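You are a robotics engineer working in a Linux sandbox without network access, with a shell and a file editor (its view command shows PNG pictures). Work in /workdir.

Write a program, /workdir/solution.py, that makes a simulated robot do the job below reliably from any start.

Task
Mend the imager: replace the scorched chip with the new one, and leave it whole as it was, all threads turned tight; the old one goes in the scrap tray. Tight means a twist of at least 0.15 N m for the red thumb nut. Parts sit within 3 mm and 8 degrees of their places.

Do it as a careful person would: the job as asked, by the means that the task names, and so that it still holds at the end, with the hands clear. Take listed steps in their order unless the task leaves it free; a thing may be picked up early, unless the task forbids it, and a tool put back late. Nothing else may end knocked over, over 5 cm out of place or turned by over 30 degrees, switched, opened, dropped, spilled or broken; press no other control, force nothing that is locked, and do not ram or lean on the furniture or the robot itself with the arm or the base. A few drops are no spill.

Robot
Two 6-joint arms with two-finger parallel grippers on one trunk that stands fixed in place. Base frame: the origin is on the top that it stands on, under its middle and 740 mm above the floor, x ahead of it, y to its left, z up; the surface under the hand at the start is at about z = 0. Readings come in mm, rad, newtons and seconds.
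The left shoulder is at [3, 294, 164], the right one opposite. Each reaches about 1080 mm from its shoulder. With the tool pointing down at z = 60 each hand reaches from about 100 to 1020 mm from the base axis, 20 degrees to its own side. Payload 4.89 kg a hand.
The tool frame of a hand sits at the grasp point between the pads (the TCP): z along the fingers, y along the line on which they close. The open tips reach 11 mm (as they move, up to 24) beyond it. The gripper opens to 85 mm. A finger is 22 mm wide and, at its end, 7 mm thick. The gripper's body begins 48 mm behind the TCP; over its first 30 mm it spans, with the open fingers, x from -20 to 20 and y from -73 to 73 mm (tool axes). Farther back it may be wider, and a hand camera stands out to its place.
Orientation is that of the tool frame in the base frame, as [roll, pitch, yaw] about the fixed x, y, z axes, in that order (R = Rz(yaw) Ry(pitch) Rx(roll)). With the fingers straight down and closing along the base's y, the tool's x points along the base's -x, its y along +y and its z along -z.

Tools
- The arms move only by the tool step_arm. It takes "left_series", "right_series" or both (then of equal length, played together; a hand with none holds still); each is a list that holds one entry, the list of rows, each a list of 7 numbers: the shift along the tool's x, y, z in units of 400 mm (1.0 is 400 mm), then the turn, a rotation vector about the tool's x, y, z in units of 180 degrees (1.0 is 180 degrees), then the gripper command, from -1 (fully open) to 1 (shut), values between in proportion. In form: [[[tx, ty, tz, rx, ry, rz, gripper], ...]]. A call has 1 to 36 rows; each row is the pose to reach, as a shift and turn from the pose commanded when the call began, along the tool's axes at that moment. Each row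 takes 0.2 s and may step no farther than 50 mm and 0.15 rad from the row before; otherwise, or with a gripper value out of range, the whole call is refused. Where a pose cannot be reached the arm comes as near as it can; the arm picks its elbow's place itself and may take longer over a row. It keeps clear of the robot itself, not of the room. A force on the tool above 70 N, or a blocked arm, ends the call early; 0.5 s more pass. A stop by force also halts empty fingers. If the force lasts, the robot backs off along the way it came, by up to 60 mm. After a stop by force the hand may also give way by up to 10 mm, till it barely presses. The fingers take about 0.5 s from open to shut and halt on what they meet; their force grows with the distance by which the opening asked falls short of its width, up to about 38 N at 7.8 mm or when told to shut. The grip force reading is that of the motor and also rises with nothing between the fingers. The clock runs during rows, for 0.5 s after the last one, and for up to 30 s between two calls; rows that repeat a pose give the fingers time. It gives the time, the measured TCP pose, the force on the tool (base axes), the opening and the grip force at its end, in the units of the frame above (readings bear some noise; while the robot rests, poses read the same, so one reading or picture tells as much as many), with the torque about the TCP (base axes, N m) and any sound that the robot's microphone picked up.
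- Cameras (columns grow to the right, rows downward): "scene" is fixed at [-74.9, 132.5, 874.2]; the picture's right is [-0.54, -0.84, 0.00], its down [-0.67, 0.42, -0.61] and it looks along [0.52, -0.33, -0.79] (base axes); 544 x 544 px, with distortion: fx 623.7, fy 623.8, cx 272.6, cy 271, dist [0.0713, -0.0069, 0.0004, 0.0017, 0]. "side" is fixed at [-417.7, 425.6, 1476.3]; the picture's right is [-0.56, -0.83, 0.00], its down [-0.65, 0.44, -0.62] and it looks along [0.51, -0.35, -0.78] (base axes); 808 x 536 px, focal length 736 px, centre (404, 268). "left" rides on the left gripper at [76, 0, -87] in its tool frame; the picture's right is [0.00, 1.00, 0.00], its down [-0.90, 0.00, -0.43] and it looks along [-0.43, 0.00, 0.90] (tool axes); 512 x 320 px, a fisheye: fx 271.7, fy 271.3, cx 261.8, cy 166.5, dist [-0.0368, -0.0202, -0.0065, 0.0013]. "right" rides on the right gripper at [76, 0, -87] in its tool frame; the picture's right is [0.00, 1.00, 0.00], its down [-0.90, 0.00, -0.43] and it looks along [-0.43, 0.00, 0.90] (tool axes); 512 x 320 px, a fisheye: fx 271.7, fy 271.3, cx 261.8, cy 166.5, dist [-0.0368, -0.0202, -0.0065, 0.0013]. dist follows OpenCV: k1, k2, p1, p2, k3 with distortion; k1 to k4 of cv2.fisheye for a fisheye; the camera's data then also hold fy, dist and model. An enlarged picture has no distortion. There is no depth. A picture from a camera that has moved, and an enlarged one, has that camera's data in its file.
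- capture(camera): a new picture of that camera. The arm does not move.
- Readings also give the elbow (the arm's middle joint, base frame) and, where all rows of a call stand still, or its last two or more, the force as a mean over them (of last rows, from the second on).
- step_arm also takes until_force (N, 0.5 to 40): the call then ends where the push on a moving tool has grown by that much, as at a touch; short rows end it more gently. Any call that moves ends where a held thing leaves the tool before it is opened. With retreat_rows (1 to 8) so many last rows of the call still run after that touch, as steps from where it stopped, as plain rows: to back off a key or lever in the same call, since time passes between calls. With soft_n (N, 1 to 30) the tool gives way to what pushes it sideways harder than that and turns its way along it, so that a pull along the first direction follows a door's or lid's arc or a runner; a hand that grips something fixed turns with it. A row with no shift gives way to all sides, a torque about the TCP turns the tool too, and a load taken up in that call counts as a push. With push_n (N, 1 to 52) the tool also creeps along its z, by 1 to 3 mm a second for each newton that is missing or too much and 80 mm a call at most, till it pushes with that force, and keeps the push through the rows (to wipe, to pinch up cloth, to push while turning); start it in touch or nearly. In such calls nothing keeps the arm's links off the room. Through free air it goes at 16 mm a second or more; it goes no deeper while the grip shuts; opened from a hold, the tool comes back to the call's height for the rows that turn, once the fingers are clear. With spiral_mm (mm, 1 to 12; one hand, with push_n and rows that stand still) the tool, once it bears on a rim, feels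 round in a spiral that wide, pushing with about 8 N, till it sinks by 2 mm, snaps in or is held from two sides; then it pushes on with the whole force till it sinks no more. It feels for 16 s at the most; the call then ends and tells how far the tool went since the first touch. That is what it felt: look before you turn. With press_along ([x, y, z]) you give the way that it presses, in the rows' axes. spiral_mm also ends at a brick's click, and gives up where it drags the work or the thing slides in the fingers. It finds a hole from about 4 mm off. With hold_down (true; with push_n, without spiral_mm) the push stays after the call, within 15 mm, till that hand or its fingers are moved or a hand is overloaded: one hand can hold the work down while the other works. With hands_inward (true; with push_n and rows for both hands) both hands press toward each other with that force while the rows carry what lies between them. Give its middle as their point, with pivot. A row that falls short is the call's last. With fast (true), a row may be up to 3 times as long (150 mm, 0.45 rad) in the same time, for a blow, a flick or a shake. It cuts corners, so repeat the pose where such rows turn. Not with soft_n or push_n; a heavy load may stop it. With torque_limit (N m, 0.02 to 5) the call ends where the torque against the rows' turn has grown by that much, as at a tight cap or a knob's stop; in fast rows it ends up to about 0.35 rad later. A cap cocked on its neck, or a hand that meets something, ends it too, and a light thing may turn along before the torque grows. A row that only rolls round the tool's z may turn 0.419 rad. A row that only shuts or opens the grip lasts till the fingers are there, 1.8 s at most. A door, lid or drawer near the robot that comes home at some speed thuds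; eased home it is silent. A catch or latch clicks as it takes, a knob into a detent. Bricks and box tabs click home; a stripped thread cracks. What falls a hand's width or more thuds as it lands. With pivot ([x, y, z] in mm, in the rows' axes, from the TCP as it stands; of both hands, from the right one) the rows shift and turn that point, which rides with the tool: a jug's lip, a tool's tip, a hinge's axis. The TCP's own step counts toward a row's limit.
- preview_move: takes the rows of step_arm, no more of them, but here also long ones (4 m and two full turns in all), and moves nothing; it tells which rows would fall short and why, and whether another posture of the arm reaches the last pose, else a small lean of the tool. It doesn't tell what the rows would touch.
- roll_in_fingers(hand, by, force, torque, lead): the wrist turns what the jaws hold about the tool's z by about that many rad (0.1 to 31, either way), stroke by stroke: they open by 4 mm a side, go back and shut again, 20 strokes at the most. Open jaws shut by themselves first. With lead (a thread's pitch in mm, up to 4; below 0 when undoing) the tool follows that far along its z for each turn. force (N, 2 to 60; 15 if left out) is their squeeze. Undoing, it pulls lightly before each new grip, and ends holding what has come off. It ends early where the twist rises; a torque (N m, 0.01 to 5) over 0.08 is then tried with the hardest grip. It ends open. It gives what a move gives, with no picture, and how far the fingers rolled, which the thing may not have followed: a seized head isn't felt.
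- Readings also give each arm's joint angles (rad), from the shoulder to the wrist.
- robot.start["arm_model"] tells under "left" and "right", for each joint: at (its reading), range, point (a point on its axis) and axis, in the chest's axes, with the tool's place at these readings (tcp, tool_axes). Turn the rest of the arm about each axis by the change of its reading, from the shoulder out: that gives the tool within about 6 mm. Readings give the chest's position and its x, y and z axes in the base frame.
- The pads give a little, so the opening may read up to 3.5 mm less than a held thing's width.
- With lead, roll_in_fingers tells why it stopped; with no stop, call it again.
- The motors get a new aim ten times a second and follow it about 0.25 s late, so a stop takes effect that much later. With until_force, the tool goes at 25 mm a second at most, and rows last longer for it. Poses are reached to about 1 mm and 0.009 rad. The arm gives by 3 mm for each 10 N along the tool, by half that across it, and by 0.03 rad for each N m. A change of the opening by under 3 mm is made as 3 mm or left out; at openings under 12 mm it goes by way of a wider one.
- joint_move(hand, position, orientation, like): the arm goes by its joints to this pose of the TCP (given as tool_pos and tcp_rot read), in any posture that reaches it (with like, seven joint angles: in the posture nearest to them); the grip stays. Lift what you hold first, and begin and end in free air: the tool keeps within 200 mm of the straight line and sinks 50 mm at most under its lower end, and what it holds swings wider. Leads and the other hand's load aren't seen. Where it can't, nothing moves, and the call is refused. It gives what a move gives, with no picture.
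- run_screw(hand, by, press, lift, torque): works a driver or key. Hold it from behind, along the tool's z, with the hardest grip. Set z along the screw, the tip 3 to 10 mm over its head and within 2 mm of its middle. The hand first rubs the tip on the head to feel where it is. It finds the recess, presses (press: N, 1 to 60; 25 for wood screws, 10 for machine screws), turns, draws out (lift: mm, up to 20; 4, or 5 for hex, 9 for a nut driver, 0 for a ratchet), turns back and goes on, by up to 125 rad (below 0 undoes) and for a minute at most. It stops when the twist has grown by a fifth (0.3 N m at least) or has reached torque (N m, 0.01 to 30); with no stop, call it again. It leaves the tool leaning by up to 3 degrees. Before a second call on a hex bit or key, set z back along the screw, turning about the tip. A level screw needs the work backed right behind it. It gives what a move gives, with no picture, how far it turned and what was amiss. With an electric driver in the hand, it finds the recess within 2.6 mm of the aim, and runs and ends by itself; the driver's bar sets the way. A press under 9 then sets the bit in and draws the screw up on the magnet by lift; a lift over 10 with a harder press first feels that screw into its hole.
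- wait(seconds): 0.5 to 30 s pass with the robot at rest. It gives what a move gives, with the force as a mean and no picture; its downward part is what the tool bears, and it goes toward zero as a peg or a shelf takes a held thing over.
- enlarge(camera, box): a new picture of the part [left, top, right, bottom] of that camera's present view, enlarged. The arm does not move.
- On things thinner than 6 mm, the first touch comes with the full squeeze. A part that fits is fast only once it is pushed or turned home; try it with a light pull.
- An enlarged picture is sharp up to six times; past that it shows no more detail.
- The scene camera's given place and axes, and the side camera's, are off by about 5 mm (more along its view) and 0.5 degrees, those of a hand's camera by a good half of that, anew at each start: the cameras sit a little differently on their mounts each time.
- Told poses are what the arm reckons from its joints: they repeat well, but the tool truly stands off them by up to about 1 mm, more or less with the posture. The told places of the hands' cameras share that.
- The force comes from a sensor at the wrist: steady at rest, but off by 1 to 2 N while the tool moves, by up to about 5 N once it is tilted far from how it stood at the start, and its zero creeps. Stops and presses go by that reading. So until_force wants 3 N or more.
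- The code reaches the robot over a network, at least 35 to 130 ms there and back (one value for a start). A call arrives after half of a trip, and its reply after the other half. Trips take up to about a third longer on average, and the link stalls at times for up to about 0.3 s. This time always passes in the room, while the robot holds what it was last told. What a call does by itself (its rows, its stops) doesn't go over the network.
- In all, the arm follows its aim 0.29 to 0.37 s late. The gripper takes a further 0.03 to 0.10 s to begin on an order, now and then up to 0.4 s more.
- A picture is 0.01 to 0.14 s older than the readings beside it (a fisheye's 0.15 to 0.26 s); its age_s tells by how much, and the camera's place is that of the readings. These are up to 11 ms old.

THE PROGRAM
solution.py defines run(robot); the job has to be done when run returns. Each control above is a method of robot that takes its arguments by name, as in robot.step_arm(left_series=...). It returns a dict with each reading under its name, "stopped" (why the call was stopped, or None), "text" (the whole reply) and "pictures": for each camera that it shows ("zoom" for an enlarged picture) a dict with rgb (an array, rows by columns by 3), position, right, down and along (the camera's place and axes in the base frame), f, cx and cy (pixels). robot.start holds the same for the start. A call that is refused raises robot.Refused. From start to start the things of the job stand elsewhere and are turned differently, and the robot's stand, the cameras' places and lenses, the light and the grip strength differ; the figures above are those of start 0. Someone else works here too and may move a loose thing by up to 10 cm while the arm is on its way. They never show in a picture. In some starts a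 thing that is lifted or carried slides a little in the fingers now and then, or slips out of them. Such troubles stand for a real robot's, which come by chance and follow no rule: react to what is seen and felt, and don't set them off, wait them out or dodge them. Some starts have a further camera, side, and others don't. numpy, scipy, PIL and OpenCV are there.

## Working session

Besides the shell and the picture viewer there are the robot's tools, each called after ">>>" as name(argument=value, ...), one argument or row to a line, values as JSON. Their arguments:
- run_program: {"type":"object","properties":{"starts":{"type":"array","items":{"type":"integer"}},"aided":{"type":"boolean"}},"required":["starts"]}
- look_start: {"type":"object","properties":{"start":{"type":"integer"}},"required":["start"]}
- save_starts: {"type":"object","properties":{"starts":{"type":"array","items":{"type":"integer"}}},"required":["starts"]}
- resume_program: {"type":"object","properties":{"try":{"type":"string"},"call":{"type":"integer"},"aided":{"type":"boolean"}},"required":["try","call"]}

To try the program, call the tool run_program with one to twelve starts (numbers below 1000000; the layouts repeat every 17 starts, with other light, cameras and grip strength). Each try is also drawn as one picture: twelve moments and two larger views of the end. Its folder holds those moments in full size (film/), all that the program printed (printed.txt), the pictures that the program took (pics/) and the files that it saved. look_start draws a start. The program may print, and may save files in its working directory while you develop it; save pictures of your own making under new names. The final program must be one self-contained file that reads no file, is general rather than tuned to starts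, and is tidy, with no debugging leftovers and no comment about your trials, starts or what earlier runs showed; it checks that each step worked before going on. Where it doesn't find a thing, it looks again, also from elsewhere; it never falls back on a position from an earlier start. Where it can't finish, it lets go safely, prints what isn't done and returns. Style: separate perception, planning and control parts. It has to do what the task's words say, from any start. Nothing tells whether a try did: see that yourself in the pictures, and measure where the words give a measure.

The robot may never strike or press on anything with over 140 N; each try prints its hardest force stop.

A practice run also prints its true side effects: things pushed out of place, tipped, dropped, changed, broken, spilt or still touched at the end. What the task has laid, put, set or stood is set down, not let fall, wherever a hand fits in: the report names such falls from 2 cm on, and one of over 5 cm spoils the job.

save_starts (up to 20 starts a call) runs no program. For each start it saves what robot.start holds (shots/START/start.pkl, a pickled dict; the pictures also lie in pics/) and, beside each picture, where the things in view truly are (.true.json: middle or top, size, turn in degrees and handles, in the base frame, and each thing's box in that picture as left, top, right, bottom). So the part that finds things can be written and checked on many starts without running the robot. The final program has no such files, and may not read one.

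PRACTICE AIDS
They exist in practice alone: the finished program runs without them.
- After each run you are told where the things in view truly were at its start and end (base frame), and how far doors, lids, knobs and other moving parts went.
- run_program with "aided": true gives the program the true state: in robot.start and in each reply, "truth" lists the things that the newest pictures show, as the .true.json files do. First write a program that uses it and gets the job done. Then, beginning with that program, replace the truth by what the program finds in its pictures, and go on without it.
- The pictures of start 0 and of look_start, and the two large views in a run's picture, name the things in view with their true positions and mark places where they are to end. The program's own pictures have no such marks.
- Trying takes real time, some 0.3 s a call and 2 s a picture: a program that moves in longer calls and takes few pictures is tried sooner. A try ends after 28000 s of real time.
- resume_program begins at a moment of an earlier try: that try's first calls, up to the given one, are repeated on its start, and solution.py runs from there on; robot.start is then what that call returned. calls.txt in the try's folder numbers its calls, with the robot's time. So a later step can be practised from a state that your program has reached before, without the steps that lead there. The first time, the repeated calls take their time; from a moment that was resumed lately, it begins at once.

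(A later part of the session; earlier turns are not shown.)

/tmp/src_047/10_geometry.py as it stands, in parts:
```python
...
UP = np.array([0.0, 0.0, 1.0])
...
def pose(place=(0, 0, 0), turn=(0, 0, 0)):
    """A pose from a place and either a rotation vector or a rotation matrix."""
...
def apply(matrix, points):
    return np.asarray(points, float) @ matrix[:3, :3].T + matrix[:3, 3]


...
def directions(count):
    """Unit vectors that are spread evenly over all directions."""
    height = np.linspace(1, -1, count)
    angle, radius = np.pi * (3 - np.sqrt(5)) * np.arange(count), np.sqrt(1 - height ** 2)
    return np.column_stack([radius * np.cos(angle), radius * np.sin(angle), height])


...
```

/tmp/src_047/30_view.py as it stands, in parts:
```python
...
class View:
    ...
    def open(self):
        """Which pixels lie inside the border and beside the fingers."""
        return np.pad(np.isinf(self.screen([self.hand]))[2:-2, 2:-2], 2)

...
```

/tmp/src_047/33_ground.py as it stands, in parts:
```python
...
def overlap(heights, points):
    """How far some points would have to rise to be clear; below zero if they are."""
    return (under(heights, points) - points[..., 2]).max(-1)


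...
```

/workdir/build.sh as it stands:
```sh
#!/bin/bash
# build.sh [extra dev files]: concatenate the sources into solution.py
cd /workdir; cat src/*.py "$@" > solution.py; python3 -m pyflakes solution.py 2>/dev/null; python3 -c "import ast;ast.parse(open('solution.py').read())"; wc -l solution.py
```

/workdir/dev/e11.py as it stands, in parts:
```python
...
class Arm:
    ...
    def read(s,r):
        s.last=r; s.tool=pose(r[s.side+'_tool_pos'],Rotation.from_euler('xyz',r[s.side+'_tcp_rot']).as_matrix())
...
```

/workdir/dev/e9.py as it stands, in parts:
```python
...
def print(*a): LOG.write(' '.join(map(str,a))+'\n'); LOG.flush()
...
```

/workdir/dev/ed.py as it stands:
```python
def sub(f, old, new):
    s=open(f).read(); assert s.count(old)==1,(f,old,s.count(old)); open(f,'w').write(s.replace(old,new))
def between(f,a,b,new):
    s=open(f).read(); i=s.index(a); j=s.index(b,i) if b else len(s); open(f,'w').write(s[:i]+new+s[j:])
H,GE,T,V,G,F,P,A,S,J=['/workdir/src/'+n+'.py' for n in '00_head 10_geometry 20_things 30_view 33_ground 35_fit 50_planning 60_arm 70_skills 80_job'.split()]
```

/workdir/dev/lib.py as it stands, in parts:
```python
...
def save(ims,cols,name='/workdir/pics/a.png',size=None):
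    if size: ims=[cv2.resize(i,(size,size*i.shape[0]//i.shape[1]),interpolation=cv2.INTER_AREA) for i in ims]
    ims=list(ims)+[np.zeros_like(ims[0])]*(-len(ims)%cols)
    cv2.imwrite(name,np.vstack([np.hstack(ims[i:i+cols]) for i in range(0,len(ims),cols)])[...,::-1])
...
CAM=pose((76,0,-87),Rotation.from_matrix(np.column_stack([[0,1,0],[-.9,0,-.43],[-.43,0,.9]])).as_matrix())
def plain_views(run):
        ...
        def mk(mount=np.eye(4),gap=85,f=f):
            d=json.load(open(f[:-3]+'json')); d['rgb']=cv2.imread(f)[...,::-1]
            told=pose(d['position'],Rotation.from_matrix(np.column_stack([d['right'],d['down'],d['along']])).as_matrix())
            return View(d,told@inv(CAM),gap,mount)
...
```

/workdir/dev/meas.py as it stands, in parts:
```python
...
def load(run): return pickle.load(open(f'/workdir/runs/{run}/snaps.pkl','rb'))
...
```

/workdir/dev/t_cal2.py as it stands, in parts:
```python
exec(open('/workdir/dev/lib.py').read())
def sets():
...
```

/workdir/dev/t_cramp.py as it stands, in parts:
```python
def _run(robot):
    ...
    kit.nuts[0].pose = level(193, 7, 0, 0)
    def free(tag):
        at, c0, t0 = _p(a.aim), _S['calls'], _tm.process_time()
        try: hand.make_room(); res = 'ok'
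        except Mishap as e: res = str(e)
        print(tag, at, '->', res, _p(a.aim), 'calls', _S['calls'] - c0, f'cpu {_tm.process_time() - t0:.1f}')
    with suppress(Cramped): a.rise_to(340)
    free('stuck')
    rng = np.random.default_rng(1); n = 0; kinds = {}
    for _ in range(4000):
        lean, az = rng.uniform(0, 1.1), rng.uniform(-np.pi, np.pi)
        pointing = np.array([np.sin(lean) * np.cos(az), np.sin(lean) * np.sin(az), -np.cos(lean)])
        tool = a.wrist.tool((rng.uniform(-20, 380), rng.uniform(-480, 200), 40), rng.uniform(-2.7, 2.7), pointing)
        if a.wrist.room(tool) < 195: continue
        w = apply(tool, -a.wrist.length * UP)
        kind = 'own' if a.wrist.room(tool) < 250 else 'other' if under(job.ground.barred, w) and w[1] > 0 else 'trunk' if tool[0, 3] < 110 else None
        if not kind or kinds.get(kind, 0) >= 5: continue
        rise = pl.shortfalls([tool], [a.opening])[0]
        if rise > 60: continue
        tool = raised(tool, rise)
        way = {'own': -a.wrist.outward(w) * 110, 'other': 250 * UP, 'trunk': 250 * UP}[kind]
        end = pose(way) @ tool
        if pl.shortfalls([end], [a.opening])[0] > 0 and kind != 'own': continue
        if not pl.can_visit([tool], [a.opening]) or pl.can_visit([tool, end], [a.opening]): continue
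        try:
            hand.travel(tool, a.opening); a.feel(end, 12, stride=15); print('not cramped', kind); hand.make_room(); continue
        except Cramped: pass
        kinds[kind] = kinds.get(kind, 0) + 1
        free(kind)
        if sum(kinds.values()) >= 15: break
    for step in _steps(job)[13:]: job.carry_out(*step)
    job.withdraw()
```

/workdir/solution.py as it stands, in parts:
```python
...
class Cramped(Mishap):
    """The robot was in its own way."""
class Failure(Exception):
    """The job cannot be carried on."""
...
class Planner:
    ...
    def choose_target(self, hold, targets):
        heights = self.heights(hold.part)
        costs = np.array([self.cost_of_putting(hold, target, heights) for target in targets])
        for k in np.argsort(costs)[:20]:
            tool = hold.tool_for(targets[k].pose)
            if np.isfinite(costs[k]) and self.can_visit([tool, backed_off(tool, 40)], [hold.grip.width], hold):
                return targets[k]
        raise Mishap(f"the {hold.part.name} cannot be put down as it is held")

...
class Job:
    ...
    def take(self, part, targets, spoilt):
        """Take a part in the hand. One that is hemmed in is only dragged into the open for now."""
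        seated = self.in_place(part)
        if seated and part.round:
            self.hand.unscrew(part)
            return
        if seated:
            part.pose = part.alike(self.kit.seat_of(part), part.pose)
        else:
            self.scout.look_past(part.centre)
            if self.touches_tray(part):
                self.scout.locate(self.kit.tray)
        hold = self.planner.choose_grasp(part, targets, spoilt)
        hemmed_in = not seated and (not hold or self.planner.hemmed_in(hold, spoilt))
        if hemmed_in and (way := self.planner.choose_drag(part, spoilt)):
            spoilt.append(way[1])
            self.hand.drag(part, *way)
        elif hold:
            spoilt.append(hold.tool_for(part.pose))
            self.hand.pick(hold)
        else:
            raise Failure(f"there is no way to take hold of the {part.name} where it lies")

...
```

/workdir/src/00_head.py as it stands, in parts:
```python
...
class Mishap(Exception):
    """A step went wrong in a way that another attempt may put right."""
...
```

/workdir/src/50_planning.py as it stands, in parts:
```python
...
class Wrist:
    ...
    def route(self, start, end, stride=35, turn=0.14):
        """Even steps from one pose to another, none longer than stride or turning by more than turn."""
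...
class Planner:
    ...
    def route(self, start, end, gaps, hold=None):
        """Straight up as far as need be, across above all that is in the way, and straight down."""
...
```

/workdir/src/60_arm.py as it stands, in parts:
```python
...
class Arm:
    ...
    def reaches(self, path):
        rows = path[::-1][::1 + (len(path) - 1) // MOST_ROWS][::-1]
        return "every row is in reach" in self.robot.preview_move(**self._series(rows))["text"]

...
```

```bash
cd /workdir && head -12 runs/051_start1018/log.txt | cut -c1-300; grep -v "preview no" runs/051_start1018/log.txt | tail -32 | cut -c1-200
```

```text
 879.3 # 1 STOP  [241.8, 34.7, 125.2] gap 38.3 F [-0.6, 0.8, -3.7] 
 879.3 preview no right hand would fall short: row 2, 3, 4, 5 (row 2: the arm would meet the other arm; short by 32.0 mm and 0.0 rad; another posture of the arm reaches the last pose)
 879.3 preview no right hand would fall short: row 1, 2, 3, 4, 5, 6, 7 (row 1: the arm would meet the other arm; short by 8.0 mm and 0.0 rad; another posture of the arm reaches the last pose)
 879.3 preview no right hand would fall short: row 1, 2, 3, 4, 5, 6, 7, 8 (row 1: the arm would meet the other arm; short by 7.0 mm and 0.0 rad; another posture of the arm reaches the last pose)
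 879.3 preview no right hand would fall short: row 1, 2, 3, 4 (row 1: the arm would meet the other arm; short by 7.0 mm and 0.0 rad; another posture of the arm reaches the last pose)
 879.3 preview no right hand would fall short: row 1, 2, 3, 4 (row 1: the arm would meet the other arm; short by 7.0 mm and 0.0 rad; another posture of the arm reaches the last pose)
 879.3 preview no right hand would fall short: row 1, 2, 3, 4 (row 1: the arm would meet the other arm; short by 6.0 mm and 0.0 rad; another posture of the arm reaches the last pose)
 881.6 # 9 STOP  [239.4, 30.3, 129.4] gap 38.3 F [-0.1, 0.8, -3.1] 
 881.6 preview no right hand would fall short: row 14, 15, 16, 17, 18, 19, 20, 21, 22 (row 14: the arm would meet the other arm; short by 12.0 mm and 0.0 rad; no clear posture reaches the last pose from here; it does with the tool turned by [0.227, 0.052, -0.122] rad about the 
 889.8 # 13 STOP  [230.0, 48.0, 190.9] gap 38.3 F [0.3, 1.4, -2.2] 
 889.8 preview no right hand would fall short: row 2, 3, 4, 5, 6, 7, 8, 9, 10, 11, 12, 13, 14, 15, 16, 17, 18, 19, 20, 21, 22, 23, 24, 25 (row 2: the arm would meet the other arm; short by 21.0 mm and 0.017 rad; another posture of the arm reaches the last pose)
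 889.8 preview no right hand would fall short: row 1, 2, 3, 4, 5, 6, 7, 8, 9, 10, 11, 12, 13, 14, 15, 16, 17, 18, 19, 20, 21, 22, 23, 24, 25, 26, 27 (row 1: the arm would meet the other arm; short by 10.0 mm and 0.0 rad; another posture of the arm reaches the last pose)
1047.3 # 166 STOP  [56.7, -112.4, 67.6] gap 38.3 F [0.7, -0.1, -2.8] 
1060.8 # 183 STOP  [102.0, -289.2, 83.6] gap 38.3 F [0.1, 1.3, -2.6] 
1077.5 # 213 STOP  [27.0, -223.0, 128.7] gap 38.3 F [-0.4, 1.1, -2.8] 
1100.4 # 293 STOP  [75.0, -223.5, 129.5] gap 38.3 F [0.1, 0.6, -3.5] 
1117.6 examine -> thumb nut w1 [192.3 6.2 0.0 yaw 0 tilt 0.0] m 0.87 err [-0.7 -0.8  0. ] T yaw -80.0 tilt 0 
1117.6 look_past -> w1 wall 148 
1117.6 choose_grasp -> (0, 0, 27) play 16 clash -21.0 turn 4.2 tool [192.3 6.2 45.6 yaw -120 tilt 0.0v] q7 -0.1 
1128.8  find_in_hand -> w2 m 0.69 d [-0.3 -0.   0. ] [-0.     0.013  0.   ] err [-0.8 -0.4 -0. ] T yaw -80.0 tilt 0 
1132.1 choose_target -> [341.2 -137.5 90.0 yaw -30 tilt 0.0] True tool [340.8 -137.8 135.6 yaw -150 tilt 0.8v] 
1137.1  find_in_hand -> w3 m 0.78 d [ 0.1  0.2 -0.3] [ 0.     0.009 -0.   ] err [-0.1  0.1 -0.5] T yaw -111.0 tilt 1 
1140.9  fit -> [-0.1 -0.1  0.7] 0.004 F [-0.05, 0.12, -0.67] 
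1145.6 examine -> thumb nut w4 [341.1 -137.6 89.7 yaw -30 tilt 0.3] m 0.91 err [-0.8 -0.5 -0.4] T yaw -111.0 tilt 0 
1159.4 gauge -> thumb nut [341.2 -137.4 90.1 yaw -30 tilt 0.1] err [-0.7 -0.4  0.1] T yaw -111.0 tilt 0 
1232.4 examine -> thumb nut w8 [341.3 -137.4 85.8 yaw -30 tilt 0.3] m 0.92 err [-0.7 -0.5 -0.2] T yaw 33.0 tilt 0 
1243.1 gauge -> thumb nut [341.1 -137.5 85.8 yaw -30 tilt 0.1] err [-0.9 -0.5 -0.2] T yaw 33.0 tilt 0 
1246.0 examine -> thumb nut w12 [238.4 -36.2 0.0 yaw -120 tilt 0.0] m 0.88 err [-0.6 -1.2  0. ] T yaw 3.0 tilt 0 
1246.0 look_past -> w12 wall 195 
1246.0 choose_grasp -> (0, 0, 27) play 16 clash -21.0 turn 0.0 tool [238.4 -36.2 45.6 yaw -120 tilt 0.0v] q7 -0.2 
1256.2  find_in_hand -> w13 m 0.73 d [-0.1 -0.5  0.2] [ 0.001  0.014 -0.   ] err [-0.3 -0.3  0.2] T yaw 2.0 tilt 0 
1259.7 choose_target -> [341.2 -63.5 90.0 yaw -150 tilt 0.0] True tool [340.7 -63.3 135.7 yaw -150 tilt 0.8v] 
1264.1  find_in_hand -> w14 m 0.79 d [-0.2  0.3  0.6] [ 0.001  0.002 -0.   ] err [-0.8  0.1 -0.6] T yaw -28.0 tilt 1 
1267.9  fit -> [0.5 0.1 0.9] 0.004 F [-0.04, 0.3, -0.39] 
1272.6 examine -> thumb nut w15 [341.1 -63.5 89.6 yaw -150 tilt 0.3] m 0.84 err [-0.8 -0.5 -0.4] T yaw -30.0 tilt 0 
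1286.3 gauge -> thumb nut [341.2 -63.5 89.7 yaw -150 tilt 0.1] err [-0.8 -0.5 -0.3] T yaw -30.0 tilt 0 
1365.9 examine -> thumb nut w19 [341.4 -63.3 86.0 yaw -150 tilt 0.3] m 0.93 err [-0.7 -0.4 -0. ] T yaw 108.0 tilt 0 
1376.6 gauge -> thumb nut [341.2 -63.6 86.2 yaw -150 tilt 0.3] err [-0.8 -0.5  0.2] T yaw 108.0 tilt 0 
1396.5  # 474 STOP stopped in row 10 (right hand): the torque grew by the amount asked; t [341.2, -137.4, 130.6] gap 22.7 F [0.0, 0.6, -0.2] 
1425.0  # 485 STOP stopped in row 3 (right hand): the torque grew by the amount asked; th [341.3, -63.7, 131.5] gap 21.3 F [-0.4, 0.5, 0.0] 
0.24 0.37 0.30 0.06 0.09 0.09 0.09 0.13 0.11 0.16 0.18 0.14 0.11 -0.00 0.10 0.25 0.27 0.20 0.36 1493.8 gauge -> cooler [341.6 -100.6 79.9 yaw -90 tilt 0.7] err [-0.4 -0.7 -0.1] T yaw -90.0 tilt 0 
1504.8 gauge -> thumb nut [341.1 -137.6 85.4 yaw -90 tilt 0.3] err [-0.9 -0.5  0.4] T yaw -48.0 tilt 0 
1516.1 gauge -> thumb nut [341.5 -63.7 85.2 yaw -90 tilt 0.6] err [-0.7 -0.6  0.2] T yaw 63.0 tilt 0 
1517.7 END 18.161960405
```

```bash
cd /workdir && cat > dev/tmp2.py <<'E'
exec(open('/workdir/dev/ed.py').read())
between(P, '''        for shift in [0 * UP,''', '''        raise Mishap("there is no way out")''', '''        ways = sorted((way for way in directions(36) if way[2] > -0.25), key=lambda way: way @ (start - free)[:3, 3])
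        for shift in [0 * UP, *(distance * way for distance in (30, 60, 110) for way in ways)]:
            leg = self.wrist.route(start, pose(shift) @ start, stride=5)
            clear = all(overlap(heights, apply(tool, points)) < allowed for tool in leg)
            if clear and self.arm.reaches(leg) and self.arm.reaches([leg[-1], *self.route(leg[-1], free, gaps, hold)]):
                return leg[-1], free
''')
E
python3 dev/tmp2.py; sed -i 's/default_rng(1)/default_rng(2)/; s/kinds.get(kind, 0) >= 5/kinds.get(kind, 0) >= (12 if kind == "other" else 5)/; s/>= 15: break/>= 22: break/; s/range(4000)/range(9000)/' dev/t_cramp.py; ./build.sh dev/wrap.py dev/t_cramp.py; awk 'length > 120' src/*.py
```

```text
2028 solution.py
```

>>> resume_program(
  try="047_start1018",
  call=485,
  aided=true,
)

```text
start 1018: the program ran to its end; ended at 1680 s after 698 calls; force stops 0; side effects: none; picture: runs/052_start1018/film.png
truly, at the start (base frame, mm): new chip middle [224.0, -259.0, 11.0], turned 21.0 degrees; chip driver board middle [342.0, -100.0, 76.0], turned -90.0 degrees; backing plate middle [342.0, -100.0, 76.0], turned -90.0 degrees; finned chip cooler middle [342.0, -100.0, 90.0], turned -90.0 degrees; red thumb nut middle [342.0, -63.0, 101.0], turned -90.0 degrees; red thumb nut middle [342.0, -137.0, 101.0], turned -90.0 degrees; scrap tray top [374.0, -315.0, 4.0], turned -90.0 degrees; imager leaflet middle [617.0, -101.0, 133.0], turned -109.0 degrees; scrap tray middle [374.0, -315.0, 13.0], turned -90.0 degrees
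truly, at the end (base frame, mm): chip driver board middle [343.0, -100.0, 77.0], turned -90.0 degrees; backing plate middle [342.0, -100.0, 76.0], turned -91.0 degrees; finned chip cooler middle [342.0, -100.0, 90.0], turned -90.0 degrees; red thumb nut middle [342.0, -63.0, 101.0], turned 62.0 degrees; red thumb nut middle [342.0, -137.0, 101.0], turned -39.0 degrees; scorched chip middle [374.0, -315.0, 9.0], turned 180.0 degrees; scrap tray top [374.0, -315.0, 4.0], turned -90.0 degrees; imager leaflet middle [617.0, -101.0, 133.0], turned -109.0 degrees; chip carrier middle [263.0, -260.0, 6.0], turned -85.0 degrees; scrap tray middle [374.0, -315.0, 13.0], turned -90.0 degrees
stuck [241.8 34.7 125.2 yaw -150 tilt 63.0v] -> ok [330.4 -299.7 120.0 yaw 177 tilt 0.1v] calls 6 cpu 0.1
own [305.7 -416.8 67.5 yaw 131 tilt 16.4v] -> ok [330.1 -300.3 120.2 yaw 177 tilt 0.0v] calls 4 cpu 0.0
own [308.1 -364.9 66.1 yaw 73 tilt 7.6v] -> ok [330.2 -300.0 119.8 yaw 177 tilt 0.2v] calls 4 cpu 0.0
other [149.4 1.1 288.7 yaw 120 tilt 62.9v] -> ok [329.8 -300.3 119.6 yaw 177 tilt 0.1v] calls 4 cpu 0.1
other [336.9 128.7 90.5 yaw -30 tilt 2.9v] -> ok [329.8 -299.6 119.6 yaw 177 tilt 0.2v] calls 8 cpu 0.1
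own [323.5 -405.6 66.8 yaw -96 tilt 9.2v] -> ok [330.2 -300.1 120.0 yaw 177 tilt 0.1v] calls 4 cpu 0.1
other [290.8 177.4 206.3 yaw -162 tilt 43.1v] -> ok [330.6 -299.9 119.7 yaw 177 tilt 0.1v] calls 4 cpu 0.1
other [300.2 72.1 187.5 yaw -168 tilt 19.6v] -> ok [328.9 -299.9 120.2 yaw 177 tilt 0.1v] calls 4 cpu 0.1
own [176.6 -316.5 76.8 yaw -150 tilt 42.3v] -> ok [330.4 -300.3 119.8 yaw 177 tilt 0.1v] calls 4 cpu 0.0
own [227.1 -362.5 67.9 yaw -152 tilt 12.0v] -> ok [329.7 -299.9 119.7 yaw 177 tilt 0.1v] calls 4 cpu 0.0
other [349.7 116.6 147.8 yaw -114 tilt 8.3v] -> ok [329.8 -300.0 120.7 yaw 177 tilt 0.2v] calls 7 cpu 0.1
other [255.2 -25.1 154.2 yaw -31 tilt 37.2v] -> ok [329.9 -300.0 119.6 yaw 177 tilt 0.1v] calls 4 cpu 0.1
other [360.0 19.6 105.1 yaw 180 tilt 25.3v] -> ok [330.2 -299.8 120.3 yaw 177 tilt 0.1v] calls 12 cpu 0.1
other [313.6 158.9 133.9 yaw -140 tilt 40.5v] -> ok [330.6 -299.7 119.8 yaw 177 tilt 0.1v] calls 4 cpu 0.1
other [362.7 175.8 111.0 yaw -158 tilt 1.6v] -> ok [330.1 -299.7 120.0 yaw 177 tilt 0.2v] calls 28 cpu 0.3
other [267.3 135.5 181.1 yaw -123 tilt 6.7v] -> ok [329.3 -300.1 119.3 yaw 177 tilt 0.1v] calls 4 cpu 0.1
other [239.6 104.9 222.2 yaw 140 tilt 11.1v] -> ok [329.5 -299.7 120.2 yaw 177 tilt 0.2v] calls 6 cpu 0.1
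other [231.9 118.6 191.8 yaw -102 tilt 52.0v] -> ok [329.8 -300.0 119.8 yaw 177 tilt 0.1v] calls 4 cpu 0.1
trunk [7.7 -271.2 100.0 yaw 8 tilt 34.1v] -> ok [330.2 -299.6 120.5 yaw 177 tilt 0.1v] calls 4 cpu 0.1
trunk [71.6 -222.7 136.4 yaw 66 tilt 50.2v] -> ok [330.0 -300.2 119.9 yaw 177 tilt 0.1v] calls 8 cpu 0.1
trunk [34.8 -242.8 123.4 yaw 111 tilt 46.1v] -> ok [329.9 -300.0 119.7 yaw 177 tilt 0.2v] calls 4 cpu 0.0
trunk [83.6 -231.7 87.0 yaw 171 tilt 57.8v] -> ok [330.5 -299.8 119.8 yaw 177 tilt 0.1v] calls 4 cpu 0.0
trunk [91.9 -212.4 84.7 yaw -69 tilt 43.4v] -> ok [330.1 -300.2 120.0 yaw 177 tilt 0.1v] calls 4 cpu 0.0
```

```bash
cd /workdir && cat > dev/tmp2.py <<'E'
exec(open('/workdir/dev/ed.py').read())
sub(P, 'raise Mishap(f"the {hold.part.name} cannot be put down as it is held")', 'raise Cramped(f"the {hold.part.name} cannot be put down as it is held")')
sub(J, 'raise Failure(f"there is no way to take hold of the {part.name} where it lies")', 'raise Mishap(f"there is no way to take hold of the {part.name} where it lies")')
E
python3 dev/tmp2.py; ./build.sh; awk 'length > 120' solution.py; diff -r /tmp/src_047 src; md5sum solution.py
```

```text
1903 solution.py
diff -r /tmp/src_047/00_head.py src/00_head.py
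24c24
<     """The arm was in its own way."""
---
>     """The robot was in its own way."""
diff -r /tmp/src_047/50_planning.py src/50_planning.py
4a5,6
> ROOMY_PLACE = (330, -300, 120)  # the right arm is well clear of the rest of the robot with its hand here
> 
101a104,109
> def loaded_hand(gaps, hold):
>     """Points on the outline of the hand at some openings, and of what it holds, in the tool frame."""
>     load = [apply(hold.pose, hold.part.shape.lines[::2, :3])] if hold else []
>     return np.vstack([hand_points(gap) for gap in gaps] + load)
> 
> 
126,127c134
<         points = np.vstack([hand_points(gap) for gap in gaps]
<                            + ([apply(hold.pose, hold.part.shape.lines[::2, :3])] if hold else []))
---
>         points = loaded_hand(gaps, hold)
145a153,166
>     def escape(self, gaps, hold):
>         """For a cramped arm: the nearest sidestep that frees it, and a pose in the open that it can go on to."""
>         start, points, heights = self.arm.aim, loaded_hand(gaps, hold), self.heights(hold and hold.part)
>         allowed = max(-3, overlap(heights, apply(start, points)) + 0.1)
>         free = self.wrist.tool(ROOMY_PLACE, 0)
>         free = raised(free, self.shortfalls([free], gaps, hold)[0])
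>         ways = sorted((way for way in directions(36) if way[2] > -0.25), key=lambda way: way @ (start - free)[:3, 3])
>         for shift in [0 * UP, *(distance * way for distance in (30, 60, 110) for way in ways)]:
>             leg = self.wrist.route(start, pose(shift) @ start, stride=5)
>             clear = all(overlap(heights, apply(tool, points)) < allowed for tool in leg)
>             if clear and self.arm.reaches(leg) and self.arm.reaches([leg[-1], *self.route(leg[-1], free, gaps, hold)]):
>                 return leg[-1], free
>         raise Mishap("there is no way out")
> 
173c194,195
<         cramp = max(0, 270 - room) / 15 + 30 * self.wrist.behind(tool)
---
>         barred = under(self.ground.barred, apply(tool, -self.wrist.length * UP))
>         cramp = max(0, 270 - room) / 15 + 30 * self.wrist.behind(tool) + 10 * barred
267c289
<         raise Mishap(f"the {hold.part.name} cannot be put down as it is held")
---
>         raise Cramped(f"the {hold.part.name} cannot be put down as it is held")
diff -r /tmp/src_047/60_arm.py src/60_arm.py
71,74d70
<     def make_room(self):
<         away = (90, 0, 0) if self.wrist.behind(self.aim) else 35 * self.wrist.outward(self.aim[:3, 3])
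<         self.feel(pose(away + 15 * UP) @ self.aim, 12)
< 
diff -r /tmp/src_047/70_skills.py src/70_skills.py
199c199,200
<         self.arm.grip(0)
---
>         """The fingers shut fully only once they meet the part: empty, their tips would reach down to the table."""
>         self.arm.grip(max(0, grip.width - 9))
202a204
>         self.arm.opening = 0
287a290,296
> 
>     def make_room(self):
>         """Leave a place where the arm is cramped."""
>         self.ground.bar(self.arm.aim[:3, 3], 20)
>         aside, free = self.planner.escape([self.hold.grip.width if self.hold else self.arm.opening], self.hold)
>         if self.arm.feel(aside, 12):
>             self.travel(free, self.arm.opening)
diff -r /tmp/src_047/80_job.py src/80_job.py
69,70d68
<                 if isinstance(mishap, Cramped):
<                     self.arm.make_room()
71a70,72
>             if isinstance(mishap, Cramped):
>                 with suppress(Mishap):
>                     self.hand.make_room()
115c116
<             raise Failure(f"there is no way to take hold of the {part.name} where it lies")
---
>             raise Mishap(f"there is no way to take hold of the {part.name} where it lies")
0038fbc7916b8fdf6f70223286a6a7ce  solution.py
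```

>>> run_program(
  starts=[1019,1020,1021,1022,1023,1024,1025,1026],
)

```text
start 1019: the program ran to its end; ended at 3440 s after 1954 calls; force stops 0; side effects: none; picture: runs/053_start1019/film.png
truly, at the start (base frame, mm): new chip middle [435.0, -447.0, 5.0], turned 3.0 degrees; chip driver board middle [242.0, -182.0, 76.0], turned -45.0 degrees; backing plate middle [242.0, -182.0, 76.0], turned -45.0 degrees; finned chip cooler middle [242.0, -182.0, 90.0], turned -45.0 degrees; red thumb nut middle [216.0, -156.0, 101.0], turned -45.0 degrees; red thumb nut middle [268.0, -209.0, 101.0], turned -45.0 degrees; scrap tray top [449.0, -308.0, 4.0], turned -45.0 degrees; imager leaflet middle [329.0, 14.0, 133.0], turned -57.0 degrees; chip carrier middle [346.0, -382.0, 6.0], turned -45.0 degrees; scrap tray middle [449.0, -308.0, 13.0], turned -45.0 degrees
truly, at the end (base frame, mm): new chip middle [435.0, -447.0, 5.0], turned 3.0 degrees; chip driver board middle [242.0, -182.0, 77.0], turned -45.0 degrees; backing plate middle [242.0, -182.0, 76.0], turned -45.0 degrees; finned chip cooler middle [242.0, -182.0, 90.0], turned -45.0 degrees; red thumb nut middle [118.0, -136.0, 16.0], turned 6.0 degrees; red thumb nut middle [141.0, -92.0, 16.0], turned 51.0 degrees; scrap tray top [449.0, -308.0, 4.0], turned -45.0 degrees; imager leaflet middle [329.0, 14.0, 133.0], turned -57.0 degrees; chip carrier middle [346.0, -382.0, 6.0], turned -45.0 degrees; scrap tray middle [449.0, -308.0, 13.0], turned -45.0 degrees
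cooler: there is no way to take hold of the cooler where it lies; trying again
cooler: there is no way to take hold of the cooler where it lies; trying again
cooler: there is no way to take hold of the cooler where it lies; trying again
cooler: there is no way to take hold of the cooler where it lies; trying again
cooler: there is no way to take hold of the cooler where it lies; trying again
cooler: there is no way to take hold of the cooler where it lies; trying again
cooler: there is no way to take hold of the cooler where it lies; trying again
cooler: there is no way to take hold of the cooler where it lies; trying again
cooler: there is no way to take hold of the cooler where it lies; trying again
cooler: there is no way to take hold of the cooler where it lies; trying again
cooler: there is no way to take hold of the cooler where it lies; trying again
cooler: there is no way to take hold of the cooler where it lies; trying again
cooler: there is no way to take hold of the cooler where it lies; trying again
cooler: there is no way to take hold of the cooler where it lies; trying again
cooler: there is no way to take hold of the cooler where it lies; trying again
cooler: there is no way to take hold of the cooler where it lies; trying again
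Stopped: the cooler could not be brought to its place. Not done: take off the cooler; take off the backing plate; take off the driver board; take off the contact frame; put the scorched chip in the scrap tray; fit the new chip; fit the contact frame; fit the driver board; fit the backing plate; fit the cooler; screw on the thumb nut; screw on the thumb nut; turn the thumb nuts tight.

start 1020: the program ran to its end; ended at 1257 s after 702 calls; force stops 0; side effects: none; picture: runs/053_start1020/film.png
truly, at the start (base frame, mm): new chip middle [271.0, -152.0, 9.0], turned 52.0 degrees; chip driver board middle [342.0, -100.0, 76.0], turned -90.0 degrees; backing plate middle [342.0, -100.0, 76.0], turned -90.0 degrees; finned chip cooler middle [342.0, -100.0, 90.0], turned -90.0 degrees; red thumb nut middle [342.0, -63.0, 101.0], turned -90.0 degrees; red thumb nut middle [342.0, -137.0, 101.0], turned -90.0 degrees; scrap tray top [400.0, -335.0, 4.0], turned -90.0 degrees; imager leaflet middle [643.0, -51.0, 133.0], turned -82.0 degrees; scrap tray middle [400.0, -335.0, 13.0], turned -90.0 degrees; chip carrier middle [275.0, -315.0, 6.0], turned -90.0 degrees
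truly, at the end (base frame, mm): new chip middle [342.0, -100.0, 57.0], turned 90.0 degrees; chip driver board middle [342.0, -100.0, 77.0], turned -90.0 degrees; backing plate middle [342.0, -100.0, 76.0], turned -90.0 degrees; finned chip cooler middle [342.0, -101.0, 90.0], turned -91.0 degrees; red thumb nut middle [342.0, -63.0, 101.0], turned 64.0 degrees; red thumb nut middle [342.0, -137.0, 101.0], turned 38.0 degrees; scorched chip middle [401.0, -361.0, 9.0], turned 120.0 degrees; scrap tray top [400.0, -335.0, 4.0], turned -90.0 degrees; imager leaflet middle [643.0, -51.0, 133.0], turned -82.0 degrees; chip carrier middle [275.0, -315.0, 6.0], turned -90.0 degrees; scrap tray middle [400.0, -335.0, 13.0], turned -90.0 degrees
contact frame: the part slipped out of the fingers; trying again
scorched chip: something is in the way where the part was to go; trying again
The imager is mended.

start 1021: the program ran to its end; ended at 1182 s after 655 calls; force stops 0; side effects: none; picture: runs/053_start1021/film.png
truly, at the start (base frame, mm): new chip middle [344.0, -358.0, 5.0], turned -83.0 degrees; chip driver board middle [171.0, -112.0, 76.0], turned -45.0 degrees; backing plate middle [171.0, -112.0, 76.0], turned -45.0 degrees; finned chip cooler middle [171.0, -112.0, 90.0], turned -45.0 degrees; red thumb nut middle [145.0, -86.0, 101.0], turned -45.0 degrees; red thumb nut middle [197.0, -138.0, 101.0], turned -45.0 degrees; scorched chip middle [171.0, -112.0, 57.0], turned -45.0 degrees; scrap tray top [378.0, -237.0, 4.0], turned -45.0 degrees; imager leaflet middle [363.0, 44.0, 133.0], turned -52.0 degrees; scrap tray middle [378.0, -237.0, 13.0], turned -45.0 degrees
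truly, at the end (base frame, mm): new chip middle [171.0, -112.0, 57.0], turned 135.0 degrees; chip driver board middle [172.0, -112.0, 77.0], turned -45.0 degrees; backing plate middle [171.0, -111.0, 76.0], turned -45.0 degrees; finned chip cooler middle [172.0, -112.0, 90.0], turned -45.0 degrees; red thumb nut middle [145.0, -86.0, 101.0], turned 106.0 degrees; red thumb nut middle [197.0, -138.0, 101.0], turned 79.0 degrees; scorched chip middle [380.0, -239.0, 9.0], turned -165.0 degrees; scrap tray top [378.0, -237.0, 4.0], turned -45.0 degrees; imager leaflet middle [363.0, 44.0, 133.0], turned -52.0 degrees; chip carrier middle [276.0, -311.0, 6.0], turned -45.0 degrees; scrap tray middle [378.0, -237.0, 13.0], turned -45.0 degrees
scorched chip: the part slipped out of the fingers; trying again
cooler: the fingers did not close on the part; trying again
The imager is mended.

start 1022: the program ran to its end; ended at 1169 s after 679 calls; force stops 0; side effects: none; picture: runs/053_start1022/film.png
truly, at the start (base frame, mm): new chip middle [132.0, -237.0, 5.0], turned 117.0 degrees; chip driver board middle [242.0, -112.0, 76.0], turned -45.0 degrees; backing plate middle [242.0, -112.0, 76.0], turned -45.0 degrees; finned chip cooler middle [242.0, -112.0, 90.0], turned -45.0 degrees; red thumb nut middle [216.0, -86.0, 101.0], turned -45.0 degrees; red thumb nut middle [268.0, -138.0, 101.0], turned -45.0 degrees; scorched chip middle [242.0, -112.0, 57.0], turned -45.0 degrees; scrap tray top [449.0, -237.0, 4.0], turned -45.0 degrees; imager leaflet middle [306.0, 77.0, 133.0], turned -41.0 degrees; chip carrier middle [346.0, -311.0, 6.0], turned -45.0 degrees
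truly, at the end (base frame, mm): new chip middle [242.0, -111.0, 57.0], turned 135.0 degrees; chip driver board middle [242.0, -112.0, 77.0], turned -45.0 degrees; backing plate middle [242.0, -112.0, 76.0], turned -45.0 degrees; finned chip cooler middle [242.0, -112.0, 90.0], turned -45.0 degrees; red thumb nut middle [216.0, -86.0, 101.0], turned 122.0 degrees; red thumb nut middle [268.0, -138.0, 101.0], turned 108.0 degrees; scorched chip middle [449.0, -237.0, 9.0], turned 15.0 degrees; scrap tray top [449.0, -237.0, 4.0], turned -45.0 degrees; imager leaflet middle [306.0, 77.0, 133.0], turned -41.0 degrees; chip carrier middle [346.0, -311.0, 6.0], turned -45.0 degrees; scrap tray middle [449.0, -237.0, 13.0], turned -45.0 degrees
The imager is mended.

start 1023: the program ran to its end; ended at 1133 s after 647 calls; force stops 0; side effects: none; picture: runs/053_start1023/film.png
truly, at the start (base frame, mm): new chip middle [174.0, -108.0, 10.0], turned 105.0 degrees; chip driver board middle [242.0, -182.0, 76.0], turned -45.0 degrees; backing plate middle [242.0, -182.0, 76.0], turned -45.0 degrees; finned chip cooler middle [242.0, -182.0, 90.0], turned -45.0 degrees; red thumb nut middle [216.0, -156.0, 101.0], turned -45.0 degrees; red thumb nut middle [268.0, -209.0, 101.0], turned -45.0 degrees; scrap tray top [449.0, -308.0, 4.0], turned -45.0 degrees; imager leaflet middle [360.0, 95.0, 133.0], turned -37.0 degrees; scrap tray middle [449.0, -308.0, 13.0], turned -45.0 degrees; chip carrier middle [346.0, -382.0, 6.0], turned -45.0 degrees
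truly, at the end (base frame, mm): new chip middle [242.0, -182.0, 57.0], turned -45.0 degrees; chip driver board middle [242.0, -183.0, 77.0], turned -45.0 degrees; backing plate middle [242.0, -183.0, 76.0], turned -45.0 degrees; finned chip cooler middle [242.0, -182.0, 90.0], turned -45.0 degrees; red thumb nut middle [216.0, -156.0, 101.0], turned 121.0 degrees; red thumb nut middle [268.0, -209.0, 101.0], turned 105.0 degrees; scorched chip middle [450.0, -306.0, 9.0], turned -15.0 degrees; scrap tray top [449.0, -308.0, 4.0], turned -45.0 degrees; imager leaflet middle [360.0, 95.0, 133.0], turned -37.0 degrees; chip carrier middle [346.0, -382.0, 6.0], turned -45.0 degrees; scrap tray middle [449.0, -308.0, 13.0], turned -45.0 degrees
The imager is mended.

start 1024: the program ran to its end; ended at 1173 s after 658 calls; force stops 0; side effects: none; picture: runs/053_start1024/film.png
truly, at the start (base frame, mm): new chip middle [179.0, -55.0, 5.0], turned 63.0 degrees; chip driver board middle [342.0, -100.0, 76.0], turned -90.0 degrees; backing plate middle [342.0, -100.0, 76.0], turned -90.0 degrees; finned chip cooler middle [342.0, -100.0, 90.0], turned -90.0 degrees; red thumb nut middle [342.0, -63.0, 101.0], turned -90.0 degrees; red thumb nut middle [342.0, -137.0, 101.0], turned -90.0 degrees; scrap tray top [388.0, -273.0, 4.0], turned -112.0 degrees; imager leaflet middle [616.0, 36.0, 133.0], turned -98.0 degrees
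truly, at the end (base frame, mm): new chip middle [342.0, -100.0, 57.0], turned 90.0 degrees; chip driver board middle [342.0, -100.0, 77.0], turned -90.0 degrees; backing plate middle [342.0, -99.0, 76.0], turned -90.0 degrees; finned chip cooler middle [342.0, -100.0, 90.0], turned -90.0 degrees; red thumb nut middle [342.0, -63.0, 101.0], turned 70.0 degrees; red thumb nut middle [342.0, -137.0, 101.0], turned 29.0 degrees; scorched chip middle [388.0, -273.0, 9.0], turned -172.0 degrees; scrap tray top [388.0, -273.0, 4.0], turned -112.0 degrees; scrap tray middle [388.0, -273.0, 13.0], turned -112.0 degrees; imager leaflet middle [616.0, 36.0, 133.0], turned -98.0 degrees; chip carrier middle [275.0, -315.0, 6.0], turned -90.0 degrees
The imager is mended.

start 1025: the program ran to its end; ended at 1132 s after 648 calls; force stops 0; side effects: none; picture: runs/053_start1025/film.png
truly, at the start (base frame, mm): new chip middle [109.0, -293.0, 5.0], turned 121.0 degrees; chip driver board middle [206.0, -147.0, 76.0], turned -45.0 degrees; backing plate middle [206.0, -147.0, 76.0], turned -45.0 degrees; finned chip cooler middle [206.0, -147.0, 90.0], turned -45.0 degrees; red thumb nut middle [180.0, -121.0, 101.0], turned -45.0 degrees; red thumb nut middle [233.0, -173.0, 101.0], turned -45.0 degrees; scrap tray top [414.0, -272.0, 4.0], turned -45.0 degrees; scrap tray middle [414.0, -272.0, 13.0], turned -45.0 degrees; imager leaflet middle [261.0, 85.0, 133.0], turned -31.0 degrees; chip carrier middle [311.0, -346.0, 6.0], turned -45.0 degrees
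truly, at the end (base frame, mm): new chip middle [206.0, -147.0, 57.0], turned 135.0 degrees; chip driver board middle [207.0, -146.0, 77.0], turned -45.0 degrees; backing plate middle [207.0, -147.0, 76.0], turned -45.0 degrees; finned chip cooler middle [206.0, -147.0, 90.0], turned -45.0 degrees; red thumb nut middle [180.0, -121.0, 101.0], turned 94.0 degrees; red thumb nut middle [233.0, -173.0, 101.0], turned 67.0 degrees; scorched chip middle [414.0, -272.0, 9.0], turned 15.0 degrees; scrap tray top [414.0, -272.0, 4.0], turned -45.0 degrees; imager leaflet middle [261.0, 85.0, 133.0], turned -31.0 degrees; chip carrier middle [311.0, -346.0, 6.0], turned -45.0 degrees; scrap tray middle [414.0, -272.0, 13.0], turned -45.0 degrees
The imager is mended.

start 1026: the program ran to its end; ended at 1171 s after 688 calls; force stops 0; side effects: none; picture: runs/053_start1026/film.png
truly, at the start (base frame, mm): new chip middle [250.0, -391.0, 11.0], turned 85.0 degrees; chip driver board middle [242.0, -112.0, 76.0], turned -45.0 degrees; backing plate middle [242.0, -112.0, 76.0], turned -45.0 degrees; finned chip cooler middle [242.0, -112.0, 90.0], turned -45.0 degrees; red thumb nut middle [216.0, -86.0, 101.0], turned -45.0 degrees; red thumb nut middle [268.0, -138.0, 101.0], turned -45.0 degrees; scorched chip middle [242.0, -112.0, 57.0], turned -45.0 degrees; scrap tray top [449.0, -237.0, 4.0], turned -45.0 degrees; imager leaflet middle [478.0, 73.0, 133.0], turned -52.0 degrees; scrap tray middle [449.0, -237.0, 13.0], turned -45.0 degrees
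truly, at the end (base frame, mm): chip driver board middle [242.0, -111.0, 77.0], turned -45.0 degrees; backing plate middle [242.0, -111.0, 76.0], turned -45.0 degrees; finned chip cooler middle [242.0, -112.0, 90.0], turned -45.0 degrees; red thumb nut middle [216.0, -86.0, 101.0], turned 116.0 degrees; red thumb nut middle [268.0, -138.0, 101.0], turned 91.0 degrees; scorched chip middle [450.0, -237.0, 9.0], turned 15.0 degrees; scrap tray top [449.0, -237.0, 4.0], turned -45.0 degrees; imager leaflet middle [478.0, 73.0, 133.0], turned -52.0 degrees; chip carrier middle [227.0, -350.0, 6.0], turned -47.0 degrees; scrap tray middle [449.0, -237.0, 13.0], turned -45.0 degrees
The imager is mended.
```

```bash
cd /workdir && md5sum solution.py && cat > dev/pp.py <<'E'
exec(open('/workdir/dev/lib.py').read())
fs=sorted(glob.glob(f'/workdir/runs/{sys.argv[1]}/pics/*_zoom.png'),key=lambda f:int(f.split('/')[-1].split('_')[0]))
ims=[]; print(len(fs))
for n in range(int(sys.argv[2]),int(sys.argv[3])):
    f=fs[n]; d=json.load(open(f[:-3]+'json'))
    told=pose(d['position'],Rotation.from_matrix(np.column_stack([d['right'],d['down'],d['along']])).as_matrix())
    print(n,(told@inv(CAM))[:3,3].round().astype(int),end='; ')
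    im=cv2.imread(f)[...,::-1].copy(); cv2.putText(im,str(n),(5,40),0,1.5,(255,0,255),2); ims.append(im)
save(ims,6,size=220)
E
python3 dev/pp.py 053_start1019 0 24
```

```text
0038fbc7916b8fdf6f70223286a6a7ce  solution.py
653
0 [ 450 -348  339]; 1 [ 279 -230  340]; 2 [218 -41 340]; 3 [ 301 -201  339]; 4 [ 243 -185  179]; 5 [ 242 -185  179]; 6 [ 241 -183  180]; 7 [ 243 -182  179]; 8 [318 -44 340]; 9 [ 449 -307  152]; 10 [ 274 -150  142]; 11 [ 275 -153  139]; 12 [ 277 -152  166]; 13 [ 246 -184  196]; 14 [ 244 -185  195]; 15 [ 244 -184  196]; 16 [ 243 -183  196]; 17 [ 243 -185  195]; 18 [ 245 -184  195]; 19 [ 270 -210  200]; 20 [142 -94  89]; 21 [143 -93 114]; 22 [ 216 -158  201]; 23 [ 118 -137   90]; 
```

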